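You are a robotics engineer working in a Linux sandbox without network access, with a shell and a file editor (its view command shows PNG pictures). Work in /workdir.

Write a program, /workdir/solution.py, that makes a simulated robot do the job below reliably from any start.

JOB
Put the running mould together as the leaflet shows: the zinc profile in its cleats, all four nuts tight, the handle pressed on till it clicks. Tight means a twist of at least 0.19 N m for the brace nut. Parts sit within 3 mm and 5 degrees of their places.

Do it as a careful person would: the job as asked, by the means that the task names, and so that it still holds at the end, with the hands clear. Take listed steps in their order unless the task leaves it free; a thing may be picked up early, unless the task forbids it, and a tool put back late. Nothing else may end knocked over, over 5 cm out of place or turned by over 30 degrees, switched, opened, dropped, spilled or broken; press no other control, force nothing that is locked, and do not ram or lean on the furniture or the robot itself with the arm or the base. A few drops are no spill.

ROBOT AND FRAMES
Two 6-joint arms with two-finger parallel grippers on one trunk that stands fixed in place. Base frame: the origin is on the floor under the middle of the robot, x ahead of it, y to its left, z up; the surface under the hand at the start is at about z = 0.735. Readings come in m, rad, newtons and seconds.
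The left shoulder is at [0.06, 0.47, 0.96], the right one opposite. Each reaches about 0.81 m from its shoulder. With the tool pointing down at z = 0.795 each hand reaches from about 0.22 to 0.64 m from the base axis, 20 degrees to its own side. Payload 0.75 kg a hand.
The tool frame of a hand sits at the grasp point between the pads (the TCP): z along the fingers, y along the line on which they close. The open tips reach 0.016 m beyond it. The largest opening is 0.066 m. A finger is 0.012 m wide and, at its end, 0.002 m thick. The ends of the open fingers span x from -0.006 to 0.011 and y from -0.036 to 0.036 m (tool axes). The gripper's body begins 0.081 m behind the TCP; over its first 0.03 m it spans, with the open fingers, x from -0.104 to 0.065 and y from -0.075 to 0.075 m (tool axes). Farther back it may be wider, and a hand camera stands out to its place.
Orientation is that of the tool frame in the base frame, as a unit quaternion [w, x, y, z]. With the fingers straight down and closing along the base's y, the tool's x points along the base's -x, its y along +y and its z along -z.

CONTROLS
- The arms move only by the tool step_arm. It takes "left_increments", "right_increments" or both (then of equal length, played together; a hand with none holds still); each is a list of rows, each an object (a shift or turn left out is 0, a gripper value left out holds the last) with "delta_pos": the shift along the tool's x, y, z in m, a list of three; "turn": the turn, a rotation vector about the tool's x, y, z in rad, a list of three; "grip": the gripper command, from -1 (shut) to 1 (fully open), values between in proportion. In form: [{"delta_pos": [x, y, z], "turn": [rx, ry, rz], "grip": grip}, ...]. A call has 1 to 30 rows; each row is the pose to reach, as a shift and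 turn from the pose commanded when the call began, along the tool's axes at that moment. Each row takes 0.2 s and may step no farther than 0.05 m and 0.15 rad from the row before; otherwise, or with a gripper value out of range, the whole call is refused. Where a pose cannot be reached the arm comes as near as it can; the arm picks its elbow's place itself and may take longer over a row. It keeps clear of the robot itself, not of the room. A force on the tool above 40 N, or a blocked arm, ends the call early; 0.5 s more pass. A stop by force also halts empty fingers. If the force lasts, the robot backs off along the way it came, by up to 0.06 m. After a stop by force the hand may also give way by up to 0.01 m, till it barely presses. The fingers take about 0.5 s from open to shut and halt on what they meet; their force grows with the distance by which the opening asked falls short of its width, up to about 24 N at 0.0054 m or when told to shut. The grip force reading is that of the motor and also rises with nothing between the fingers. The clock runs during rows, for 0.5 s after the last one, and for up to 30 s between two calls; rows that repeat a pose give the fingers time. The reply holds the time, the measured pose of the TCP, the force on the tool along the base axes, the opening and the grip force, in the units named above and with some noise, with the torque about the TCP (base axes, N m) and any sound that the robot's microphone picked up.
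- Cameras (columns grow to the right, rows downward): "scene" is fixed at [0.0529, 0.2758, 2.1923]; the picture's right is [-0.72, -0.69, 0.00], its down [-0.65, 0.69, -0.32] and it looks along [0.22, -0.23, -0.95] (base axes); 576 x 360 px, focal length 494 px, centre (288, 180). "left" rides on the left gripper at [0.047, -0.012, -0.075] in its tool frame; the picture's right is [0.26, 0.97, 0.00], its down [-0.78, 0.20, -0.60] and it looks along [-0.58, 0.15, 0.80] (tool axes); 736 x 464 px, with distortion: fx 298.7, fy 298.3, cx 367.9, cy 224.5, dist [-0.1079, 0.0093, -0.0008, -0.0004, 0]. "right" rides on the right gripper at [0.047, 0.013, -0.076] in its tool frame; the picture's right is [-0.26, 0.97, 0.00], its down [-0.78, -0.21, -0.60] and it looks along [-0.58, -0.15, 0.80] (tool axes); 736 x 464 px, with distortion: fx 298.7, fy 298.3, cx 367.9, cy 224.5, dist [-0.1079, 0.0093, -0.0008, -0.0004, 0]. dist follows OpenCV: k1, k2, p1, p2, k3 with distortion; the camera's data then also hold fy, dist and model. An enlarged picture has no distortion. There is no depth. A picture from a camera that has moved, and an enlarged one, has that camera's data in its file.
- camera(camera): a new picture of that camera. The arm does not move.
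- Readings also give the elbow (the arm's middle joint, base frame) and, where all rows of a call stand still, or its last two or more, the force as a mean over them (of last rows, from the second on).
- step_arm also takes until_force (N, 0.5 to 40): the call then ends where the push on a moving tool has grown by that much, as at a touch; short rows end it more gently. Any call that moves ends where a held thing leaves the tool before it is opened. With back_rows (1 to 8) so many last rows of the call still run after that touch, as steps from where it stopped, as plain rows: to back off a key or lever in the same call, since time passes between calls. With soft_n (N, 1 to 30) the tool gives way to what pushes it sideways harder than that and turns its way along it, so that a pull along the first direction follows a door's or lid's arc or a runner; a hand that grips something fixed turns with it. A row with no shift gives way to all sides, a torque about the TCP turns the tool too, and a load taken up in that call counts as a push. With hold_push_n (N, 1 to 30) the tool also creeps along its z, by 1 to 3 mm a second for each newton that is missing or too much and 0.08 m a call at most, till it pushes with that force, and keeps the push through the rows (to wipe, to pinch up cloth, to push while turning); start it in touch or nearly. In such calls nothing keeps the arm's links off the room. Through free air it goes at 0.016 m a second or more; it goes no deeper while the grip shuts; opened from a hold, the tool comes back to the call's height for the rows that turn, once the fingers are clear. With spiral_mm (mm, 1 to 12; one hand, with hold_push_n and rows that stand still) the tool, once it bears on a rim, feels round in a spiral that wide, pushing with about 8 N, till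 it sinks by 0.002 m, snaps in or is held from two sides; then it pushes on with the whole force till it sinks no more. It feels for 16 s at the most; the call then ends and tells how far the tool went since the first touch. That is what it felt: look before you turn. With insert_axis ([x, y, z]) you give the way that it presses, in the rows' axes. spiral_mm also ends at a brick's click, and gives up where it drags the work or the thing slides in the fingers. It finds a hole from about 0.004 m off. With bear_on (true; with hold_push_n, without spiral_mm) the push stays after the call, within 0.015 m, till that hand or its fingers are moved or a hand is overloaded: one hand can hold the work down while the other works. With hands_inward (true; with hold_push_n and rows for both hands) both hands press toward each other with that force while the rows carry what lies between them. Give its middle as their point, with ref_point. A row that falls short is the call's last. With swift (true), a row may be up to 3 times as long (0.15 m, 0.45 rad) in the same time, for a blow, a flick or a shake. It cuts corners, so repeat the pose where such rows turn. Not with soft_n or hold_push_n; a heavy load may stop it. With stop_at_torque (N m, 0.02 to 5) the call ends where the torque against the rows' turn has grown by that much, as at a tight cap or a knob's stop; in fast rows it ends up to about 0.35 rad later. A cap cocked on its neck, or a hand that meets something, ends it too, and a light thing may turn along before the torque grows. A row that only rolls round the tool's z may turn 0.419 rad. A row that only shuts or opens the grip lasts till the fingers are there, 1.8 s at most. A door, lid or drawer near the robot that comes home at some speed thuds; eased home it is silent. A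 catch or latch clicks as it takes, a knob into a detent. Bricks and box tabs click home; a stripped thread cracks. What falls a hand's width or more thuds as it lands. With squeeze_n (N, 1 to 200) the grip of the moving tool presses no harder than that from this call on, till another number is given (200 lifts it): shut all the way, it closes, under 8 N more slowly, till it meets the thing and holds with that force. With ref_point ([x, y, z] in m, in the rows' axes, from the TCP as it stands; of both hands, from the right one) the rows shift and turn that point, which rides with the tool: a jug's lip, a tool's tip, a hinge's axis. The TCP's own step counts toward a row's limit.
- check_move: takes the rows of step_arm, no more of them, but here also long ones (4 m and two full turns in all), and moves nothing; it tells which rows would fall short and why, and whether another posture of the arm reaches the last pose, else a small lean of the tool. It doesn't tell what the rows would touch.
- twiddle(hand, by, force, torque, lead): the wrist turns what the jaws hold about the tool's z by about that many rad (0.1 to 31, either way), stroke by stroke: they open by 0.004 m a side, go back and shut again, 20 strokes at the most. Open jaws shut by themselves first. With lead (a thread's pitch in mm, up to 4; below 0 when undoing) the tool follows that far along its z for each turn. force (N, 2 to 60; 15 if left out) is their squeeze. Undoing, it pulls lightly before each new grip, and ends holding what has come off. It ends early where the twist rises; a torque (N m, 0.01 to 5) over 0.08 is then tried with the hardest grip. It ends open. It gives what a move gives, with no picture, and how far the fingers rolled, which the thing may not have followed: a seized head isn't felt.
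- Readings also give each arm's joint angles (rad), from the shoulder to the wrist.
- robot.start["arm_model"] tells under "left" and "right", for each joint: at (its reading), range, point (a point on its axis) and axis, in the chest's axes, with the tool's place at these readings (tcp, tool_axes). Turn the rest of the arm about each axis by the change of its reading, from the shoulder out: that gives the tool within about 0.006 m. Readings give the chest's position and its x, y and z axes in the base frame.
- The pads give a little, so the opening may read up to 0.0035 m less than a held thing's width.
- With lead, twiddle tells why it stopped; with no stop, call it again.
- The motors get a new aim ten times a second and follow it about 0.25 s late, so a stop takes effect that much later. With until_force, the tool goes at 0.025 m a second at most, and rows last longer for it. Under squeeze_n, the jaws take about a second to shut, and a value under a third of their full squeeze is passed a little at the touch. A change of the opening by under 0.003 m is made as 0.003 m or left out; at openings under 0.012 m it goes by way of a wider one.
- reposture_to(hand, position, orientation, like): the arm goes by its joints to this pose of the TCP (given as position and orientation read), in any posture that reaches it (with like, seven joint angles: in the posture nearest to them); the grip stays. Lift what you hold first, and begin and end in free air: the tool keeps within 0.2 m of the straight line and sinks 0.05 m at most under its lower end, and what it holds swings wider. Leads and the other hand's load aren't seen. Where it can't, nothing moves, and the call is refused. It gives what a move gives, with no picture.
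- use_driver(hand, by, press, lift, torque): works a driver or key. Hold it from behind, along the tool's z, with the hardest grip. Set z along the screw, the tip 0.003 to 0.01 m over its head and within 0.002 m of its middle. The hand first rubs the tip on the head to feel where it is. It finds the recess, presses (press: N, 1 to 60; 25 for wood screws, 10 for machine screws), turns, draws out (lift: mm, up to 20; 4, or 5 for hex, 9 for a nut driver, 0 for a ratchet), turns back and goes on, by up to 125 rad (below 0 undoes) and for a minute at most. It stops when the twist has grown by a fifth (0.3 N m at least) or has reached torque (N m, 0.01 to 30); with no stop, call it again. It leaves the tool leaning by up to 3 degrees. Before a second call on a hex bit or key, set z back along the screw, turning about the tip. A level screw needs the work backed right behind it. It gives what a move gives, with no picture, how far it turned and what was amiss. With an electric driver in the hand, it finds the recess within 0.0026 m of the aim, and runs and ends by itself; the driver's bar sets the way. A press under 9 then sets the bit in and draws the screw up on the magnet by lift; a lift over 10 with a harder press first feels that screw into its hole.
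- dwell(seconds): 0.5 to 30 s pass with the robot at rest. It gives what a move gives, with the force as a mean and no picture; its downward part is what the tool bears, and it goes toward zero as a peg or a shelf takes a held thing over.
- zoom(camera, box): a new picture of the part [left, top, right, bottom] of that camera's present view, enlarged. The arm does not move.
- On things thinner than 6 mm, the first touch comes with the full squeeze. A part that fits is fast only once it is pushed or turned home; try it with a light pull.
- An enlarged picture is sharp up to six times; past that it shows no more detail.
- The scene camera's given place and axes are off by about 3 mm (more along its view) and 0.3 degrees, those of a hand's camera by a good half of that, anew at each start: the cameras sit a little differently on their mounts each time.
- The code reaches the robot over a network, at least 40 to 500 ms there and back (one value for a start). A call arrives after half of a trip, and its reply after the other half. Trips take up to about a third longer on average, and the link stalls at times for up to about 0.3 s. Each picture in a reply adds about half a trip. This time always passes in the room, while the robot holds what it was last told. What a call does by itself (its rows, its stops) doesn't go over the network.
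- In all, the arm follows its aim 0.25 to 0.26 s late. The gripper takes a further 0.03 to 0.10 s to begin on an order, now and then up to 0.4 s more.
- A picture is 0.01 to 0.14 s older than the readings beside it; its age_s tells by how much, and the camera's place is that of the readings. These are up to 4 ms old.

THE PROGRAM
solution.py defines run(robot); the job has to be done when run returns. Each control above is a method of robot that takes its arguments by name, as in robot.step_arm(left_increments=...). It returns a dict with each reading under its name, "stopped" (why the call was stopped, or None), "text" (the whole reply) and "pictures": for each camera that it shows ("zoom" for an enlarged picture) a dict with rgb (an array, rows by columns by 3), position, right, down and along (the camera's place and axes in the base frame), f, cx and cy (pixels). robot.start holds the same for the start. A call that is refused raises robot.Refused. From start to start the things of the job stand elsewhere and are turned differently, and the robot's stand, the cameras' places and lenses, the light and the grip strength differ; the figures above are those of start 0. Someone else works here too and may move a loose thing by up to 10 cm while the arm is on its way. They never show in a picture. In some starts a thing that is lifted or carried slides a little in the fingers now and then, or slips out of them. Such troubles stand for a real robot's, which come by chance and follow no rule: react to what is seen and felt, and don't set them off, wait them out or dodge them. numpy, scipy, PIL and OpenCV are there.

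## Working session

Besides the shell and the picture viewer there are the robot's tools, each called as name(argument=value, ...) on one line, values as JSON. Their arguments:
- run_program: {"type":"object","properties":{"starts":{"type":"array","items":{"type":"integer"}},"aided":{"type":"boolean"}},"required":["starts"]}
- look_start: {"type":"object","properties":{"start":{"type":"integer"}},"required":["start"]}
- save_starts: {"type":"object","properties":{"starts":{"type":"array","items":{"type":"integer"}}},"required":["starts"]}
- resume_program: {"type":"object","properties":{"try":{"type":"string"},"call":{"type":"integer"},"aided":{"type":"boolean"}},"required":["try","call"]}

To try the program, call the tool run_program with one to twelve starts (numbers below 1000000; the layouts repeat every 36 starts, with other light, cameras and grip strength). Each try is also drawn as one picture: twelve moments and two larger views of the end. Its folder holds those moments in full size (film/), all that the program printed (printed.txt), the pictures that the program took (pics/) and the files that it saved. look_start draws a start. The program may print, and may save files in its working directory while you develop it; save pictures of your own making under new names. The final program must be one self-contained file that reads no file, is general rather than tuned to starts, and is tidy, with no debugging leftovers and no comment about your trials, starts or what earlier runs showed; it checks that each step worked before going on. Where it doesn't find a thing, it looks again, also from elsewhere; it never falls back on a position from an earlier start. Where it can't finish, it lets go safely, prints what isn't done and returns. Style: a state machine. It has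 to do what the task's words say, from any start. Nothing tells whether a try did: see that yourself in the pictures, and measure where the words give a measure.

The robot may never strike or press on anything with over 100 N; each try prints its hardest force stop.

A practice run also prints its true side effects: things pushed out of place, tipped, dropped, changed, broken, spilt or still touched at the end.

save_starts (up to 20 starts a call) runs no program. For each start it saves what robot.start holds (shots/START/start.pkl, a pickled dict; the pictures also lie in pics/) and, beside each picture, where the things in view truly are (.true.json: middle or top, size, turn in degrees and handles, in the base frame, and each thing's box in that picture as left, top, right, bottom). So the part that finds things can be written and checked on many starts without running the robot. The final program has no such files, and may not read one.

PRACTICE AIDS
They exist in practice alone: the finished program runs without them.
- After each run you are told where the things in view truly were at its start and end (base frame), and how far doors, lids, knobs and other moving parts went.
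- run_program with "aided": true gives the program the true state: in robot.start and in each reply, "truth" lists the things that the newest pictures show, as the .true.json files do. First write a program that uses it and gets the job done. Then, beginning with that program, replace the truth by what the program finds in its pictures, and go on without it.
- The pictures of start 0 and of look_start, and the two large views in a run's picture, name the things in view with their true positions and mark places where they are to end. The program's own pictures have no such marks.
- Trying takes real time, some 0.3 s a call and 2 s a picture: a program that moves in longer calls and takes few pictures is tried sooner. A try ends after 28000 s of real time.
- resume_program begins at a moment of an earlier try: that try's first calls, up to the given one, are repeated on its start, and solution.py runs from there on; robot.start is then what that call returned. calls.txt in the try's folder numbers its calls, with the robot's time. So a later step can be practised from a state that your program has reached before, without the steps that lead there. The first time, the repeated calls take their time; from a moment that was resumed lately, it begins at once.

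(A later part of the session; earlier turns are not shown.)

```bash
cd /workdir && cat src/i_hands.py
```

```text
# ---------------------------------------------------------------- picking and placing

SLIP = sigmas((1, 0.1, 1), (0.15, 1.5, 0.15))  # what a part may do between the pads
PITCH = 1 * MM
TIPS = np.array([2.75, 0, 16]) * MM


class Hands:
    """Picks parts up and puts them down, watching them all the way."""

    def __init__(self, rig, scene, space, eyes):
        self.rig, self.scene, self.space, self.eyes = rig, scene, space, eyes
        self.board, self.slipper, self.stock = (scene.named(name) for name in ('board', 'slipper', 'stock'))

    def hover(self, arm, T, rise, width=None, roll=None):
        q = arm.joints_for(T)
        if arm.margin(q) < -0.1:
            raise Failed('out of the %s hand\'s reach' % arm.side)
        self.space.travel(arm, self.space.raised(arm, q if roll is None else np.r_[q[:5], roll], rise), width)
        arm.sync()

    def above(self, arm, T, height):
        """Takes the tool to a height above pose T, or as high as it reaches."""
        goals = shift(np.outer(np.linspace(height, 0, 10), Z)) @ T
        arm.glide(goals[np.argmax(arm.margin(arm.joints_for(goals, arm.q)) > -0.05)])

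    def check_lying(self, arm, part):
        """Looks at a part that lies below the hand. It is lost if neither picture shows it there."""
        part.loosen(FLAT)
        for point in (None, part.centre):
            if self.eyes.sees(self.eyes.look(arm, point, part.radius + 0.015), part, FLAT):
                return
        part.lose()
        raise Failed('the %s is not where it was' % part.name)

    def check_mould(self, arms):
        """Looks at the mould with one hand after the other. It is lost if it fails to show where it is in view."""
        verdicts = []
        for arm in filter(None, arms):
            verdicts.append(self.eyes.sees(self.eyes.look(arm), self.slipper, FLAT))
            if verdicts[-1]:
                return
        if False in verdicts:
            self.slipper.lose()
            raise Failed('the slipper is not where it was')

    def check_held(self, arm, look, shaken=1.0):
        """Whether the look shows the held part, wherever it has slipped to."""
        return self.eyes.sees(look, arm.load, max(shaken, 1) * SLIP, PADS[0])

    def close_on(self, plan, root):
        """Shuts the fingers on a part in the planned grasp. The root is the part itself, or what it stands on."""
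        arm, part, grasp = plan.arm, plan.part, plan.grasp
        self.hover(arm, part.world @ grasp, 0.06, min(plan.width + 2 * LEEWAY + 4 * MM, OPEN))
        expected = part.world
        self.check_lying(arm, root)
        self.above(arm, part.world @ grasp, 0.027)
        self.check_lying(arm, root)
        strayed = offset(expected, part.world)
        if norm(strayed[:3]) > 6 * MM or norm(strayed[3:]) > 10 * DEG:
            raise Failed('the %s has moved' % part.name)
        arm.glide(shift(3 * MM * Z) @ part.world @ grasp)
        arm.settle(part.world @ grasp, PADS[0], 0.8 * MM, 5)
        arm.grip(0)
        if not max(plan.width - 4.5 * MM, 0.5 * MM) < arm.width < plan.width + 2 * MM:
            root.loosen(4 * FLAT)
            part.fumbled += 1
            if part.round:
                part.lose()
            raise Failed('the fingers did not get hold of the %s' % part.name)

    def pick(self, plan):
        arm, part = plan.arm, plan.part
        self.close_on(plan, part)
        self.take(arm, part)
        arm.rise(0.045)
        part.loosen(2 * SLIP, PADS[0])
        self.check_held(arm, self.eyes.look(arm))

    @staticmethod
    def take(arm, part):
        """Ties the part to the hand, whose pads have centred and squared it."""
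        local, normal = inv(arm.tool) @ part.world, Z if part.round else X if part.kind in ('stock', 'zinc') else Y
        across = local[:3, :3] @ normal
        squared = unit(across * (X + Z if part.round else Y))
        local = shift(PADS[0]) @ pose(rotation(np.cross(across, squared))) @ shift(-PADS[0]) @ local
        nearest = carry(inv(local), PADS[0]) * (Z if part.round else 1 - normal)
        part.attach(arm.hand, shift(-carry(local, nearest)[1] * Y) @ local, sigmas((0.5, 0.6, 0.5), 0.4))
        part.loosen(SLIP, PADS[0])
        arm.load_width = arm.width

    @staticmethod
    def let_go(arm, rise=0.06):
        arm.grip(min(arm.width + 13 * MM, OPEN))
        arm.rise(rise)

    def set_down(self, plan):
        arm, part = plan.arm, plan.part

        def tool_for(height):
            return shift(height * Z) @ self.eyes.rested(part, plan.goal) @ inv(part.local)

        self.hover(arm, tool_for(0), 0.06)
        part.loosen(2 * SLIP, PADS[0])
        self.check_held(arm, self.eyes.look(arm))
        self.above(arm, tool_for(0), 0.02)
        arm.glide(tool_for(6 * MM))
        part.loosen(SLIP, PADS[0])
        self.check_held(arm, self.eyes.look(arm))
        arm.settle(tool_for(3 * MM), PADS[0], 1.5 * MM, 3)
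        arm.glide(tool_for(-1.5 * MM))
        part.move_to(self.board, self.eyes.settled(part, part.world), sigmas((2.5, 2.5, 0.2), (0.2, 0.2, 1.5)))
        part.ferried += 1
        self.let_go(arm, 0.045)
        self.check_lying(arm, part)

    def slide(self, plan):
        """Slides the mould along the board by its stock."""
        arm, slipper = plan.arm, self.slipper
        goal = plan.goal[:3, 3]
        self.close_on(plan, slipper)
        hold, attitude_ = inv(arm.tool) @ slipper.world, arm.tool[:3, :3]
        for _ in range(20):
            rest = (goal - self.stock.place) * (1, 1, 0)
            if norm(rest) < 4 * MM:
                return self.let_go(arm)
            leg = rest * min(1, 0.03 / norm(rest))
            arm.glide(pose(attitude_, (self.stock.world @ plan.grasp)[:3, 3] + leg), until_force=20)
            slipper.move_to(self.board, self.eyes.settled(slipper, arm.tool @ hold), 2.5 * FLAT)
            if not self.eyes.sees(self.eyes.look(arm), slipper, FLAT) or not arm.synced:
                break
            hold = inv(arm.tool) @ slipper.world
        raise Failed('the mould does not slide to its place')

    def press(self, arm, T, forces):
        """Presses with the shut fingertips, with one force after the other till something clicks.

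        T is the pose of the tool, as a function, at which they just touch.
        """
        self.above(arm, T(), 0.012)
        self.eyes.look(arm)
        arm.glide(shift(4 * MM * Z) @ T())
        arm.settle(shift(2.5 * MM * Z) @ T(), TIPS, 0.8 * MM, 5)
        clicks = self.rig.clicks
        for force in forces:
            if self.rig.clicks == clicks:
                arm.send([arm.aim] * 15, hold_push_n=force)
        arm.lose_aim()
        arm.rise(0.07)


class Fitting:
    """Brings a held part onto its seat in small steps, while the other hand's camera watches from the side."""

    def __init__(self, hands, plan, step):
        self.hands, self.eyes, self.step = hands, hands.eyes, step
        self.arm, self.part, self.index, self.spotter = plan.arm, plan.part, plan.index, None
        self.base, self.clicks, self.turned = hands.scene.named(step.bases[0]), hands.rig.clicks, 0

    @property
    def clicked(self):
        return self.hands.rig.clicks > self.clicks

    @property
    def home(self):
        return self.step.seats(self.hands.scene)[self.index]

    @property
    def mouth(self):
        return carry(self.home, self.step.keys.mean(0)) + self.step.lead * Z

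    @property
    def point(self):
        return carry(self.part.local, self.step.keys.mean(0))

    def misses(self):
        """Where the part's keys are, from where they are to end."""
        return carry(self.part.world, self.step.keys) - carry(self.home, self.step.keys)

    def height(self):
        return self.misses()[:, 2].max()

    def tool_for(self, height, aside=(0, 0)):
        return self.home @ shift((*aside, height)) @ inv(self.part.local)

    def shake_mould(self, shaken):
        self.hands.slipper.loosen(shaken * 0.5 * FLAT)
        for part in self.hands.slipper.riders:
            if part.kind != 'nut':
                part.loosen(min(shaken, 1) * sigmas(0.15, 0.2 if part.kind == 'stock' else 0.1))

    def watch(self, shaken=1.0):
        """Looks anew at the part and its seat, both of which may have given way."""
        self.part.loosen(shaken * SLIP, PADS[0])
        self.shake_mould(shaken)
        if self.spotter:
            self.eyes.look(self.spotter, self.mouth, norm(self.step.keys - self.step.keys.mean(0)).max() + 0.03)
        look = self.eyes.look(self.arm)
        self.hands.check_held(self.arm, look)
        return look

    def approach(self):
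        """Brings the part over its seat, and makes sure that the mould is where it is thought to be."""
        self.hands.hover(self.arm, self.tool_for(self.step.lead), 0.03)
        self.shake_mould(2)
        self.part.loosen(2 * SLIP, PADS[0])
        working = [self.arm.joints_for(self.tool_for(height), self.arm.q) for height in (0, self.step.lead)]
        self.spotter = self.eyes.watch_from_side(self.arm, self.mouth, np.nan_to_num(working))
        self.hands.check_mould([self.spotter, self.arm])
        self.watch()

    def line_up(self):
        lead, bias = self.step.lead, np.array([self.step.bias, 0])
        self.arm.glide(self.tool_for(lead + 8 * MM, bias))
        self.watch(0.3)
        for _ in range(3):
            self.arm.settle(self.tool_for(lead + 3.5 * MM, bias), self.point, 0.5 * MM, 6)
            self.watch(0.1)
            if norm(self.misses()[:, :2] - self.home[:2, :2] @ bias).max() < 0.8 * MM:
                break

    def enter(self):
        """Steps down until the keys are in. Where they rest on a rim, it feels around."""
        lead, bias, stuck = self.step.lead, np.array([self.step.bias, 0]), 0
        for _ in range(16):
            before = self.height()
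            aside = bias if before > lead - 1.2 * MM else -0.5 * bias
            aside = aside + 0.45 * MM * np.sqrt(max(stuck - 1, 0)) * np.array([np.cos(2.4 * stuck), np.sin(2.4 * stuck)])
            goal = self.tool_for(self.misses()[:, 2].mean() - 2.2 * MM, aside)
            self.arm.edge(goal, self.point, before > lead + 3 * MM)
            self.watch(0.5)
            if self.height() < lead - self.step.bite:
                return True
            stuck += before - self.height() < 0.6 * MM and before < lead + 1.5 * MM
            if stuck > 7 or np.ptp(self.misses()[:, 2]) > 5 * MM or self.arm.force[2] > 18:
                break
        return False

    def lower(self):
        for _ in range(8):
            if self.height() < self.step.stop + 1.8 * MM:
                return True
            self.arm.glide(self.tool_for(max(self.height() - 0.025, self.step.stop - 1.5 * MM)))
            self.watch()
        return False

    def insert(self):
        for _ in range(4):
            self.line_up()
            if self.enter():
                self.lower()
                return
        raise Failed('the %s does not go in' % self.part.name)

    def seat(self, spread):
        """Takes the part to be on its seat; a nut as far above it as it has not been turned down yet."""
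        height = max(self.step.stop - PITCH * self.turned / (2 * np.pi), 0.3 * MM) if self.part.kind == 'nut' else 0
        self.part.move_to(self.base, shift(height * Z) @ self.home, spread)

    def release(self):
        self.seat(sigmas(0.5, 0.5))
        self.hands.let_go(self.arm)

    def rest(self, arms):
        """Looks for the part on its seat with these hands. Gives how high above it the part is, or None if it is not there."""
        part, step = self.part, self.step
        self.shake_mould(2)
        self.hands.check_mould(arms)
        part.known = False
        looks = [self.eyes.look(arm, carry(self.home, part.middle), part.radius + 0.02)[0] for arm in arms if arm]
        best = (SEEN, None)
        for height in np.unique([0, step.stop, step.lead - step.bite]):
            part.move_to(self.base, shift(height * Z) @ self.home, sigmas((0.7, 0.7, 3), 1))
            shares = [self.hands.scene.fit(picture, part) for picture in looks]
            best = max(best, (np.mean([s for s in shares if s is not None] or [0]), part.world), key=lambda entry: entry[0])
            if best[0] > 0.8:
                break
        if best[1] is not None:
            part.move_to(self.base, best[1], sigmas(0.3, 0.3))
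        if best[1] is None or norm(self.misses()[:, :2]).max() > 3 * MM:
            part.lose()
            return None
        if part.kind == 'nut':
            self.seat(sigmas(0.2, 0.1))
        return self.height()


class Tightening:
    """Runs a nut down its stud with strokes of the last joint, and feels when it is tight."""

    STROKE = 2.6
    GRIP = np.array([0.7, 0, 9]) * MM
    FREE_RUN, LEAST_RUN = 35.5, 30  # rad that a nut can be turned fast, and that it takes at least to come down
    DRAG, FIRM, ENOUGH, TIGHT = 0.04, 0.09, 0.215, 0.27  # N m: the joint's own friction, and twists beyond that

    def __init__(self, fitting, arm):
        self.fitting, self.hands, self.eyes = fitting, fitting.hands, fitting.eyes
        self.nut, self.arm, self.spotter, self.steadied = fitting.part, arm, None, False
        self.twists, self.firm_for, self.escapes = [], 0, 0

    def grip_pose(self):
        """The pose of the upright tool on the nut, rolled as it is now."""
        T = self.arm.tool
        T = nudged(T, np.r_[0, 0, 0, np.cross(T[:3, 2], -Z)])
        return shift(carry(self.nut.world, HOLDS['nut'][1][0] * np.array(MM)) - carry(T, self.GRIP)) @ T

    def roll(self, angle, **options):
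        """Turns the last joint to an angle, counted the way that tightens."""
        arm = self.arm
        angles = np.linspace(arm.aim[5], arm.sign * angle, int(abs(arm.sign * angle - arm.aim[5]) / 0.4) + 2)[1:]
        for part in np.array_split(angles, len(angles) // 8 + 1):
            aims = [np.r_[arm.aim[:5], q] for q in [*part, part[-1], part[-1]]]
            if arm.send(aims, **options)['stopped']:
                break

    def turn(self, by, **options):
        """Turns the nut on, to the end of the stroke at most. Gives whether the fingers can go on with it."""
        arm, before = self.arm, self.arm.q[5]
        self.roll(min(arm.sign * arm.aim[5] + by, self.STROKE), **options)
        self.fitting.turned += arm.sign * (arm.q[5] - before)
        escaped = arm.width < span(self.nut) - 5 * MM
        self.escapes += escaped
        return arm.synced and not escaped and arm.sign * arm.aim[5] < self.STROKE - 0.03

    def start(self, T, hold):
        """Brings the hand over the nut. The other hand holds the mould, or else watches it."""
        arm, hands = self.arm, self.hands
        hands.hover(arm, T, 0.035, 0.04, -arm.sign * self.STROKE)
        if hold:
            hands.close_on(hold, hands.slipper)
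        rolled = [np.r_[arm.joints_for(T)[:5], angle] for angle in np.linspace(-2.6, 2.6, 7)]
        self.spotter = hold.arm if hold else self.eyes.watch_from_side(arm, self.nut.centre, rolled)
        self.steadied = bool(hold)

    def observe(self):
        """Looks anew at the nut and at the mould, which may have turned with it."""
        self.fitting.shake_mould(2)
        self.fitting.seat(sigmas((0.25, 0.25, 0.1), 0.05))
        pivot = carry(inv(self.hands.board.world), self.nut.place)
        self.hands.slipper.loosen(sigmas(0, (0, 0, 1 if self.steadied else 3)), pivot)
        if self.spotter:
            self.eyes.look(self.spotter, *([self.nut.centre, 0.05] if self.steadied else []))
        self.hands.check_mould([self.arm, self.spotter])

    def is_tight(self):
        """Whether three readings in a row have shown twist to spare, or just enough where the pads keep slipping."""
        twists = np.array([self.DRAG] * 3 + self.twists)
        twists -= np.median(twists[twists < self.DRAG + 0.07])
        peak = np.median([twists[2:], twists[1:-1], twists[:-2]], 0).max()
        return peak > (self.ENOUGH if self.firm_for > 0.8 or self.escapes > 1 else self.TIGHT)

    def snug(self):
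        """Turns on in small steps until the nut is tight or the stroke ends."""
        going = True
        while going and not self.is_tight():
            if self.firm_for > 2.4 or self.escapes > 3:
                raise Failed('the nut does not get tight')
            firm = bool(self.twists) and self.twists[-1] > self.DRAG + self.FIRM
            going = self.turn(0.08 if firm else 0.2)
            self.firm_for += 0.08 * firm
            self.twists.append(self.arm.moment[2])
            if firm and going and not self.steadied:
                self.observe()

    def stroke(self):
        """One stroke. Gives True once the nut is tight."""
        arm = self.arm
        self.observe()
        if arm.tool[2, 3] - self.grip_pose()[2, 3] > 6 * MM:
            self.hands.above(arm, self.grip_pose(), 0.015)
            arm.glide(shift(3 * MM * Z) @ self.grip_pose())
        arm.settle(self.grip_pose(), self.GRIP, 0.6 * MM, 6)
        arm.grip(0)
        if abs(arm.width - span(self.nut)) > 4 * MM:
            raise Failed('the fingers did not get hold of the nut')
        free = 0 if self.twists else self.FREE_RUN - self.fitting.turned
        if free <= 0 or self.turn(free, stop_at_torque=0.17):
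            self.snug()
        if self.is_tight():
            return True
        arm.grip(0.04)
        if not arm.synced:
            self.twists.append(self.DRAG)
            arm.rise(0.03)
            arm.sync()
        self.roll(-self.STROKE)
        return False
```

```bash
cd /workdir && cat src/h_plans.py
```

```text
# ---------------------------------------------------------------- the leaflet

class Step:
    """A step of the leaflet, in mm: the part's keys go down onto anchors, which lie on other parts.

    The part first meets its seat 'lead' above it, is safely in 'bite' lower, and is let go 'stop' above it.
    It comes down 'bias' to the side, along the seat's x, where a wall is to guide it in.
    """

    def __init__(self, name, part, keys, anchors, lead, bite=4, stop=0, bias=0):
        self.name, self.part, self.keys = name, part, np.array(keys) * MM
        self.bases, self.anchors = [base for base, *_ in anchors], np.array([point for _, *point in anchors]) * MM
        self.lead, self.bite, self.stop, self.bias = np.array([lead, bite, stop, bias]) * MM
        self.turns = np.arange(0, 360, 15 if len(keys) == 1 else 180 if 'brace' in part else 360) * DEG

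    def seats(self, scene, mould=None):
        """The poses that the part may end in, as things stand or for one or many other poses of the mould."""
        frames = [scene.named(base).world if mould is None else mould for base in self.bases]
        anchors = np.array([carry(frame, point) for frame, point in zip(frames, self.anchors)])
        turn = bearing_of(anchors[-1] - anchors[0]) - bearing_of(self.keys[-1] - self.keys[0])
        turns = spin(Z, np.add.outer(turn, self.turns))
        return shift(anchors.mean(0))[..., None, :, :] @ turns @ shift(-self.keys.mean(0))


ZINC_KEYS = [(0, 60, 0), (0, -60, 0)]
ZINC_BACK = Step('the zinc profile in its stand', 'zinc', ZINC_KEYS,
                 [('board', 4.4, -235.7, 0), ('board', 4.4, -355.7, 0)], 18, stop=4)


def leaflet_steps():
    studs = {'far': ('slipper', 100, 0), 'near': ('slipper', -100, 0),
             'middle': ('stock', 0, -100), 'end': ('stock', 0, -158)}
    middle = [(0, 0, 0)]
    steps = [Step('the stock in the slipper\'s groove', 'stock', [(0, 26, 13), (0, -26, 13)],
                  [('slipper', 0, 26, 13), ('slipper', 0, -26, 13)], 10),
             Step('the zinc profile in its cleats', 'zinc', ZINC_KEYS,
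                  [('stock', -10.6, -40, 4), ('stock', -10.6, -160, 4)], 80, bite=7, stop=18, bias=-1.2)]
    steps += [Step('a pillar on the %s stud' % name, 'pillar', middle, [studs[name] + (23.6,)], 82)
              for name in ('far', 'near')]
    steps += [Step('the %s on its studs' % name, name, [(half, 0, 0), (-half, 0, 0)],
                   [studs[end] + (84.3,) for end in ends], 21.3)
              for name, half, ends in (('long brace', 93.5, ('near', 'end')), ('short brace', 70.7, ('far', 'middle')))]
    steps += [Step('a tight nut on the %s stud' % name, 'nut', middle, [place + (94.3,)], 11.3, bite=3, stop=6.3)
              for name, place in studs.items()]
    return steps + [Step('the handle pressed on its peg', 'handle', middle, [('stock', 0, 5.5, 85.2)], 10.8, 3, stop=3.5)]


# ---------------------------------------------------------------- grasps and plans

# For each kind of part: its width between the pads, and the points that they may close on, the best first.
HOLDS = {'slipper': (50, [(55, 0, 12), (-55, 0, 12), (70, 0, 12), (-70, 0, 12)]),
         'stock': (18, [(0, -64, 70), (0, -76, 72), (0, -88, 74)]),
         'zinc': (2, [(0, -17, 73), (0, 17, 73), (0, -25, 73), (0, 25, 73)]),
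         'brace': (22.4, [(0, 0, 7), (15, 0, 7), (-15, 0, 7)]),
         'pillar': (22, [(0, 0, 46), (0, 0, 15), (0, 0, 30.5)]),
         'nut': (25.5, [(0, 0, 10.5)]),
         'handle': (30.7, [(0, 0, 30)])}
DRAG_HOLD = (18, [(0, 26, 72)])
STEADY_HOLDS = [('stock', (18, [(0, 28, 66)])), ('stock', (25.7, [(-3.85, -166.5, 55)])), ('slipper', (50, [(-113, 0, 13)]))]
TWISTING_HAND = lathe([(0, 120), (400, 120)], 'black', sides=16, backdrop=True)
PRESS_POINTS = {'stock': (0, -20, 84), 'zinc': (0, 20, 79), 'brace': (0, 0, 10), 'pillar': (7, 0, 61),
                'handle': (0, 0, 41)}
RIGHTS_ITSELF = {'nut': 20 * DEG, 'pillar': 6 * DEG, 'handle': 9 * DEG}
LYING = {'nut': 90 * DEG, 'pillar': 90 * DEG, 'handle': 81 * DEG}
PADS = np.array([(2.5, 0, 9), (2.5, 0, 12.5), (6, 0, 13)]) * MM  # the last is for a nut that is hard to get at
LEEWAY = 8 * MM
MOULD = np.array([(x, y, z) for z in (0, 111) for x, y in
                  ((-125, -25), (-125, 25), (-17, 42), (17, 42), (125, 25), (125, -25), (17, -182), (-17, -182))]) * MM
# The costs of passing a part from hand to hand, of twisting with no hand to steady the mould, and of the impossible.
RELAY, UNSTEADY, HOPELESS = 3.5, 15, 50
Plan = namedtuple('Plan', 'cost arm part grasp width goal index purpose')
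FASTEN = Plan(0, None, None, None, 0, None, 0, 'fasten')


def span(part, hold=None):
    return (hold or HOLDS[part.kind])[0] * MM


def grasps(part, steepest=np.pi, hold=None):
    """Poses of the tool in the part's frame that close level, and the cost of each."""
    points, up = np.array((hold or HOLDS[part.kind])[1]) * MM, part.world[2, :3]
    if not part.round:
        bearings = np.array([90, -90] if part.kind in ('stock', 'zinc') else [0, 180]) * DEG
    elif abs(up[2]) > np.cos(10 * DEG):
        bearings = np.arange(0, 360, 15) * DEG
    else:
        bearings = bearing_of(up) + np.array([0, 180]) * DEG
    pitches = np.arange(-180, 180, 7.5) * DEG
    pads = range(3 if part.kind == 'nut' and len(bearings) == 2 else 2)
    point, pad, bearing, pitch = combinations(range(len(points)), pads, bearings, pitches[np.abs(pitches) <= steepest])
    G = shift(points[point.astype(int)]) @ attitude(bearing, pitch) @ shift(-PADS[pad.astype(int)])
    downward = G[:, :3, 2] @ up < -0.2
    return G[downward], (0.1 * point + 0.15 * pad ** 3)[downward]


def distinct(G, cost, features, most):
    """The cheapest grasp for each set of features, the cheapest first."""
    order = np.argsort(cost)
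    order = order[np.sort(np.unique(features[order].round(3), axis=0, return_index=True)[1])[:most]]
    return G[order], cost[order]


def envelope(places):
    """A body that holds the finished mould at all these places."""
    return [Solid(carry(np.array(places), MOULD).reshape(-1, 3) / MM, 'wood', True)], pose()


def cheapest(plans):
    return min(filter(None, plans), key=lambda plan: plan.cost, default=None)


class Planner:
    """Chooses where the mould stands, what is moved next, by which arm and in which grasp."""

    def __init__(self, rig, scene, space, eyes):
        self.rig, self.scene, self.space, self.eyes = rig, scene, space, eyes
        self.board, self.slipper, self.stock = (scene.named(name) for name in ('board', 'slipper', 'stock'))
        self.barred, self.holding = [], {}

    def loose(self):
        return [part for part in self.scene.parts if part.known and part.kind in HOLDS and not part.step]

    def battens(self):
        return self.board.solids[2:], self.board.world

    def on_board(self, points, overhang):
        return np.all(np.abs(carry(inv(self.board.world), points)[..., :2]) < BOARD_HALF + overhang, (-1, -2))

    # ------------------------------------------------------------ one move

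    @staticmethod
    def strain(arm, T, rise):
        """The cost of working at these poses of the tool and up to rise above them; infinite beyond reach."""
        low = arm.joints_for(T)
        high = arm.joints_for(shift(rise * Z) @ T, low)
        margin, slant = np.minimum(arm.margin(low), arm.margin(high)), angle_between(T[..., :3, 2], -Z)
        cost = 2 * np.maximum(0.2 - margin, 0) + 2.5 * np.maximum(1.25 - high[..., 2], 0) ** 2 + slant + slant ** 2
        return np.where(margin > (-0.03 if arm.load else 0.03), cost, np.inf)

    def ease(self, arm, points, tilts=(0, 15, 30, 42)):
        """The strain of reaching out to these points with each of the tilts."""
        T = shift(points) @ attitude(bearing_of(points - arm.shoulder), np.array(tilts)[:, None] * DEG)
        return self.strain(arm, T, 0.025)

    def squeeze(self, arm, T, width, obstacles):
        """The cost of the room that the hand has at these poses of the tool; infinite if there is too little."""
        room = self.space.room(arm, arm.joints_for(T), width, obstacles, far=0.012)
        return np.where(room > (-1.5 if arm.load else 1.2) * MM, 120 * np.maximum(5 * MM - room, 0), np.inf)

    def picks(self, arm, part, obstacles, hold=None):
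        """The grasps by which the arm holds the part or can pick it up, and their costs."""
        if part.held or arm.load:
            count = int(arm.load is part)
            return inv(part.local)[None][:count], np.zeros(count)
        G, cost = grasps(part, hold=hold)
        cost = cost + self.strain(arm, part.world @ G, 0.035) + part.fumbled * self.scene.random.uniform(size=len(G))
        some = np.argsort(cost)[:min(np.isfinite(cost).sum(), 400)]
        G, cost = G[some], cost[some]
        cost += self.squeeze(arm, part.world @ G, min(span(part, hold) + 2 * LEEWAY, OPEN), obstacles)
        return G[np.isfinite(cost)], cost[np.isfinite(cost)]

    def pickable(self, part, obstacles, slant=np.pi):
        """Whether a hand can pick the part up in a grasp that is within this slant of the part's own vertical."""
        arms = sorted(self.rig.arms, key=lambda arm: norm(part.centre - arm.shoulder))
        return any(np.any(-self.picks(arm, part, obstacles)[0][:, 2, 2] >= np.cos(slant)) for arm in arms)

    def inward(self, points):
        """The level directions from these points to the nearer shoulder."""
        shoulders = np.where(points[..., 1:2] > 0, self.rig.left.shoulder, self.rig.right.shoulder)
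        return unit((shoulders - points) * (1, 1, 0))

    def landing(self, arm, part, G, cost, goals, rise, purpose, obstacles):
        """The best of the goals for the part, together with the best of the grasps, or None."""
        T = goals @ G[:, None]
        cost = cost + self.strain(arm, T, rise)
        order = np.argsort(cost, axis=None)[:min(np.isfinite(cost).sum(), 1500)]
        best = None
        for first in range(0, len(order), 30):
            rows, columns = np.unravel_index(order[first:first + 30], cost.shape)
            if best and cost[rows[0], columns[0]] > best.cost - 0.05:
                break
            total = cost[rows, columns] + self.squeeze(arm, T[rows, columns], span(part) + 10 * MM, obstacles)
            k = total.argmin()
            if total[k] < (best.cost if best else np.inf):
                best = Plan(total[k], arm, part, G[rows[k]], span(part), goals[columns[k]], columns[k], purpose)
        return best

    def carriage(self, part, goals, rise, purpose, ghosts=()):
        """The best plan that takes the part to one of the goals in one go, or None. Ghosts are obstacles to come."""
        sliding, plans = purpose == 'slide', []
        along = [self.slipper] + self.slipper.riders if sliding else [part]
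        for arm in self.rig.arms:
            G, cost = self.picks(arm, part, self.space.obstacles() + list(ghosts), DRAG_HOLD if sliding else None)
            if len(G):
                plans.append(self.landing(arm, part, G, cost[:, None], goals, rise, purpose, self.space.obstacles(along)))
        return cheapest(plans)

    def fitting(self, part, step, mould=None, ghosts=()):
        """The best plan that takes the part straight to its seat."""
        goals = shift(step.stop * Z) @ step.seats(self.scene, mould)
        return self.carriage(part, goals, step.lead - step.stop + 0.01, 'fit', ghosts)

    def upright(self, point, width, obstacles, steadied=False):
        """The best arm and pose for a tool that points straight down at the point, and a hold for the other hand."""
        T = shift(point) @ attitude(np.arange(0, 360, 15) * DEG, 0)
        choices = []
        for arm in self.rig.arms:
            cost = self.strain(arm, T, 0.012)
            some = np.isfinite(cost)
            cost[some] += self.squeeze(arm, T[some], width, obstacles)
            cost += 0.02 * np.abs(np.nan_to_num(arm.joints_for(T)[:, 5]))
            q = arm.joints_for(T[cost.argmin()])
            hold = self.steadying(self.rig.other(arm), point, q) if steadied and some.any() else None
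            choices.append((cost.min() + (0.2 * hold.cost if hold else UNSTEADY), arm, T[cost.argmin()], hold))
        cost, *best = min(choices, key=lambda choice: choice[0])
        if np.isinf(cost):
            raise Failed('no hand reaches there from above')
        return best

    def steadying(self, arm, point, other_q):
        """The arm's best plan for holding the mould while the other hand twists above the point, or None."""
        obstacles, plans = self.space.obstacles() + [([TWISTING_HAND], shift(point))], []
        for name, hold in STEADY_HOLDS:
            part = self.scene.named(name)
            G, cost = self.picks(arm, part, obstacles, hold)
            if len(G):
                T = part.world @ G
                q = arm.joints_for(T)
                cost += 5 * (hand_room(T, span(part, hold), self.space.obstacles([part])) < 2 * MM)
                cost += 50 * np.maximum(arm.sign * (T[:, 1, 3] - point[1]), 0)
                for rise in (0, 0.06):
                    cost[self.space.apart(arm, np.array([self.space.raised(arm, one, rise) for one in q]), other_q) < 0.03] = np.inf
                if np.isfinite(cost).any():
                    plans.append(Plan(cost.min(), arm, part, G[cost.argmin()], span(part, hold), None, 0, 'hold'))
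        return cheapest(plans)

    # ------------------------------------------------------------ where the mould stands

    def steady_effort(self, arm, step, places):
        """The least strain of holding the mould at each of these places while the other hand tightens the step's nut."""
        if step not in self.holding:
            bodies = [(self.scene.named(other.part).solids, other.seats(self.scene, pose())[0]) for other in leaflet_steps()[:-1]]
            bodies += [self.slipper.solids, pose()], ([TWISTING_HAND], step.seats(self.scene, pose())[0])
            sets = [(grasps(self.scene.named(name), 76 * DEG, hold)[0], hold[0] * MM) for name, hold in STEADY_HOLDS]
            self.holding[step] = np.concatenate([G[hand_room(G, min(width + 2 * LEEWAY, OPEN), bodies) > 3.5 * MM]
                                                 for G, width in sets])
        T = places @ self.holding[step][:, None]
        return np.where(gaps(carry(T, CAMERA_CASE.corners), [TRUNK]) > 7 * MM, self.strain(arm, T, 0.05), np.inf).min(0)

    def effort(self, step, places):
        """The least strain of doing the step with the mould at each of these places."""
        part, seats = self.scene.named(step.part), step.seats(self.scene, places)
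        efforts = [np.full(len(places), HOPELESS if part.known or part.round else 0)]
        for arm in self.rig.arms:
            if part.round:
                cost = self.ease(arm, seats[:, 0, :3, 3] + (part.corners[:, 2].max() + step.stop) * Z, [0])[0]
                if part.kind == 'nut':
                    cost += np.minimum(0.2 * self.steady_effort(self.rig.other(arm), step, places), UNSTEADY)
                efforts.append(cost)
                continue
            G, cost = self.picks(arm, part, self.space.obstacles([other for other in self.loose() if other.round]))
            if part.kind == 'brace':
                relayed = grasps(part, 31 * DEG)[0]
                G, cost = np.concatenate([G, relayed]), np.r_[cost, np.full(len(relayed), RELAY)]
            if len(G):
                G, cost = distinct(G, cost, G[:, :3, :3].reshape(-1, 9), 40)
                efforts.append((cost + self.strain(arm, seats[:, :, None] @ G, step.lead + 0.01)).min((1, 2)))
        tried = [norm(places[:, :3, 3] - place) < 0.03 for other, place in self.barred if other is step]
        return np.min(efforts, 0) + 10 * sum(tried)

    def stations(self, steps, immovable):
        """Where the mould is to stand for each of the steps, so that all are in easy reach with few moves.

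        The bare slipper can be lifted to any place; once the stock is in, the mould is only slid along the board.
        """
        bare, here = not self.stock.step, carry(inv(self.board.world), self.slipper.place)
        x, y = combinations(np.r_[here[0], np.arange(-0.083, 0.04, 0.02) if bare else []],
                            np.r_[here[1], np.arange(-0.2, 0.225, 0.015)])
        places = pose((self.board if bare else self.slipper).world[:3, :3], carry(self.board.world, np.c_[x, y, 0 * x]))
        places[0] = self.slipper.world
        loose = [part for part in self.loose() if part is not self.slipper and not part.held]
        fixed = [self.battens()] + [part.body for part in loose if not part.round or part in immovable]

        def room(points):
            return gaps(carry(inv(places), points), [envelope([pose()])])

        free = room(np.concatenate([carry(T, skin(solids, 25)) for solids, T in fixed])) > 9 * MM
        free &= self.on_board(carry(places, MOULD), 0.03) & (gaps(carry(places, MOULD), [TRUNK]) > 0.02)
        crowding = np.where(free, sum(0.5 * (room(part.centre[None]) < 0.025) for part in loose if part.round), np.inf)

        def moves(part, hold):
            G = grasps(part, 46 * DEG, hold)[0]
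            G = G[G[:, 1, 2] < 0.2][::2]
            strains = np.concatenate([self.strain(arm, places @ G[:, None], 0.035) for arm in self.rig.arms])
            return crowding + 0.5 * np.min([np.add.outer(strain, strain) for strain in strains], 0)

        stretch = np.sum(~free[1:] & (x[:, None] == x[1:]) & (y[:, None] > y[1:]) & (y[1:] != y[0]), 1)
        possible = (x[:, None] == x) & (stretch[:, None] == stretch) & (np.abs(y[:, None] - y) > 0.012)
        slides = np.where(possible, 2 + moves(self.stock, DRAG_HOLD), np.inf)
        np.fill_diagonal(slides, 0)
        slides = np.array([(row[:, None] + slides).min(0) for row in slides])
        value, choices = np.zeros(len(places)), []
        for step in reversed(steps):
            transit = slides
            if step.part == 'stock':
                transit = 0.5 + 2 * self.slipper.ferried + moves(self.slipper, (50, HOLDS['slipper'][1][:2]))
                np.fill_diagonal(transit, crowding)
            total = transit + value + self.effort(step, places)
            value, choices = total.min(1), [total.argmin(1)] + choices
        return [places[k] for k in itertools.accumulate(choices, lambda k, choice: choice[k], initial=0)][1:]

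    # ------------------------------------------------------------ setting parts down on the way

    def ferry(self, part, uses, keep_off):
        """A plan that stands the part on a free spot from which it can be fitted, or at least picked up again.

        The uses are the steps that it may serve for, each with the pose that the mould will then have.
        """
        ghosts = [envelope([mould for _, mould in uses])]
        bodies = [self.battens(), *keep_off] + self.space.obstacles([part, self.board])
        spots = combinations(np.arange(-0.16, 0.17, 0.02), np.arange(-0.43, 0.44, 0.02), [0]).T
        spots = carry(self.board.world, spots)
        spots = spots[gaps(spots[:, None] + 5 * MM * Z, bodies) > 0.035]
        if part.world[2, 2] > 0.98 and not part.held:
            spots = spots[norm(spots - part.place) > 0.04]
        reach = {arm: self.ease(arm, spots + 0.02 * Z) for arm in self.rig.arms}
        seats = np.array([step.seats(self.scene, mould)[0, :3, 3] + (step.lead + 0.02) * Z for step, mould in uses])
        onward = np.min([(reach[arm][:, :, None] + self.ease(arm, seats)[:, None]).min(0) for arm in self.rig.arms], 0)
        onward = np.minimum(onward, 6).mean(1) + 2 * (1 - gaps(spots[:, None], ghosts + keep_off[1:], far=0.12) / 0.12)
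        picks = {arm: self.picks(arm, part, self.space.obstacles()) for arm in self.rig.arms}
        start, fallback = (part.parent, part.local), None
        for _ in range(6):
            plan = cheapest(self.staging(arm, part, *picks[arm], spots, onward, reach[arm].min(0), bodies)
                            for arm in self.rig.arms)
            if plan is None:
                break
            part.parent, part.local = None, self.eyes.settled(part, plan.goal)
            direct = any(self.fitting(part, step, mould, ghosts) for step, mould in uses)
            if not direct and not fallback and self.pickable(part, self.space.obstacles() + ghosts, 50 * DEG):
                fallback = plan
            part.parent, part.local = start
            if direct:
                return plan
            onward[norm((spots - carry(plan.goal, part.middle))[:, :2]) < 0.05] = np.inf
        return fallback

    def staging(self, arm, part, G, cost, spots, onward, reach, bodies):
        """The arm's best plan for setting the part down on one of the spots.

        A round part is to stand upright or, failing that, to lie with its top towards the robot.
        """
        some = np.argsort(onward + reach)[:np.isfinite(onward + reach).sum()]
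        if not len(G) or not len(some):
            return None
        count = 10 if part.round else 60
        some = np.r_[some[:count], some[count::len(some) // 12 + 1]]
        G, cost = distinct(G, cost, np.c_[G[:, 2], np.abs(G[:, 2, 0])], 40)
        up, tilts = part.world[2, :3], [0]
        if part.round and up[2] < np.cos(10 * DEG):
            tilts = np.r_[np.array([0, 0.5, 1]) * RIGHTS_ITSELF[part.kind], LYING[part.kind]]
        spot, turn, tilt = combinations(some, np.arange(0, 360, 20) * DEG, tilts)
        spot = spot.astype(int)
        goals = shift(spots[spot]) @ spin(Z, turn) @ spin(unit(np.cross(up, Z) + 1e-9 * X), tilt) @ shift(-part.middle)
        goals = self.eyes.rested(part, goals)
        points = carry(goals, skin(part.solids, 20))
        clear = (gaps(points, bodies) > 0.015) & self.on_board(points, 0 if part.round else 0.02)
        awkward = np.where(tilt < 1, 1.5 * tilt, RELAY + angle_between(goals[:, :3, 2], self.inward(spots[spot])))
        cost = cost[:, None] + (onward[spot] + awkward)[clear]
        return self.landing(arm, part, G, cost, goals[clear], 0.025, 'ferry', self.space.obstacles([part]))

    # ------------------------------------------------------------ what comes next

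    def next_move(self, steps, seated):
        """The plan for getting on with the first of these steps, whose part may be on its seat already, or None."""
        for part in self.loose():
            if part.kind == 'pillar' and part.world[:3, 2] @ self.inward(part.centre) < -0.2 and abs(part.world[2, 2]) < 0.2:
                part.local = part.local @ shift(2 * part.middle) @ spin(X, np.pi)  # either end may be its top
        immovable = []
        for _ in range(5):
            if sum(step is steps[0] for step, _ in self.barred) > 4:
                break
            uses = list(zip(steps, self.stations(steps, immovable)))
            station, stuck = uses[0][1], len(immovable)
            moved = np.any(station != self.slipper.world)
            plan = self.make_room(uses, immovable) if moved or not self.stock.step else None
            if not plan and len(immovable) > stuck:
                continue
            plan = plan or (self.move_mould(uses) if moved else FASTEN if seated else self.advance(uses))
            if plan:
                return plan
            self.barred.append((steps[0], station[:3, 3]))
        return None

    def onward(self, part, steps):
        """A plan for a part that is in the hand already: to its seat if it can go there, or else out of the hand."""
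        barred = any(step is steps[0] and norm(place - self.slipper.place) < 0.01 for step, place in self.barred)
        plan = self.fitting(part, steps[0]) if part.name == steps[0].part and not barred else None
        return plan or self.put_away(part, steps)

    def put_away(self, part, steps):
        if part.kind == 'zinc':
            plan = self.fitting(part, ZINC_BACK)
            return plan and plan._replace(purpose='back')
        if part is self.slipper:
            x, y = combinations(np.arange(-0.05, 0.02, 0.02), np.arange(-0.1, 0.16, 0.02))
            return self.lift_slipper(self.board.world @ shift(np.c_[x, y, 0 * x]))
        return self.shelve(part, [(step, self.slipper.world) for step in steps])

    def sweep(self, uses):
        return envelope([mould for _, mould in uses] + ([self.slipper.world] if self.stock.step else []))

    def shelve(self, part, uses, apart_from=()):
        """A plan that sets the part down where the mould will leave it alone."""
        own = [use for use in uses if use[0].part == part.name]
        if part.ferried >= 4 and not part.held:
            return None
        return self.ferry(part, own[:1] if own[0] is uses[0] else own, [self.sweep(uses), *apart_from])

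    def make_room(self, uses, immovable):
        """A plan for a small part that lies in the mould's way, or that the mould would put out of reach."""
        for part in self.loose():
            if part.round and part not in immovable:
                ghost = envelope([mould for step, mould in uses if step.part == part.name])
                in_the_way = gaps(carry(part.world, part.corners)[None], [self.sweep(uses)])[0] < 8 * MM
                near = gaps(part.centre[None, None], [ghost], far=0.2)[0] < 0.15
                if in_the_way or (near and not self.pickable(part, self.space.obstacles() + [ghost])):
                    plan = self.shelve(part, uses)
                    if plan:
                        return plan
                    if in_the_way:
                        immovable.append(part)
        return None

    def unblock(self, parts, attempt, uses):
        """The plan that the attempt gives for one of the parts, or one that takes away a small part that hinders it."""
        plan = cheapest(attempt(part) for part in parts)
        for part, other in itertools.product(parts, self.loose()):
            if not plan and other.round and other not in parts and norm(other.centre - part.centre) < part.radius + 0.19:
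                other.known = False
                hinders = attempt(part)
                other.known = True
                plan = hinders and self.shelve(other, uses, [part.body])
        return plan

    def lift_slipper(self, goals):
        clear = gaps(carry(goals, skin(self.slipper.solids, 15)), self.space.obstacles([self.board, self.slipper])) > 6 * MM
        return self.carriage(self.slipper, goals[clear], 0.025, 'ferry')

    def move_mould(self, uses):
        """A plan that takes the mould to its next station or, if no hand can do that in one go, part of the way."""
        station, bare = uses[0][1], not self.stock.step
        way = station[:3, 3] - self.slipper.place

        def attempt(part, short=np.zeros(3)):
            if bare:
                return self.lift_slipper(shift([-short]) @ station)
            return self.carriage(part, shift([way - short]) @ part.world, 0.025, 'slide')

        part = self.slipper if bare else self.stock
        plan = self.unblock([part], attempt, uses)
        for short in sorted(way * combinations((0, 0.3, 0.6) if bare else [0], (0, 0.25, 0.5, 0.7), [0]).T, key=norm)[1:]:
            if not plan and norm(way - short) > 0.04 and not (bare and self.slipper.ferried > 2):
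                plan = attempt(part, short)
        return plan

    def advance(self, uses):
        """A plan that fits the next part; or brings it nearer; or takes away what keeps the hand from it."""
        step = uses[0][0]
        parts = [part for part in self.loose() if part.name == step.part]

        def attempt(part):
            return self.fitting(part, step) or (part.kind not in ('stock', 'zinc') and self.shelve(part, uses))

        return cheapest(self.fitting(part, step) for part in parts) or self.unblock(parts, attempt, uses)
```

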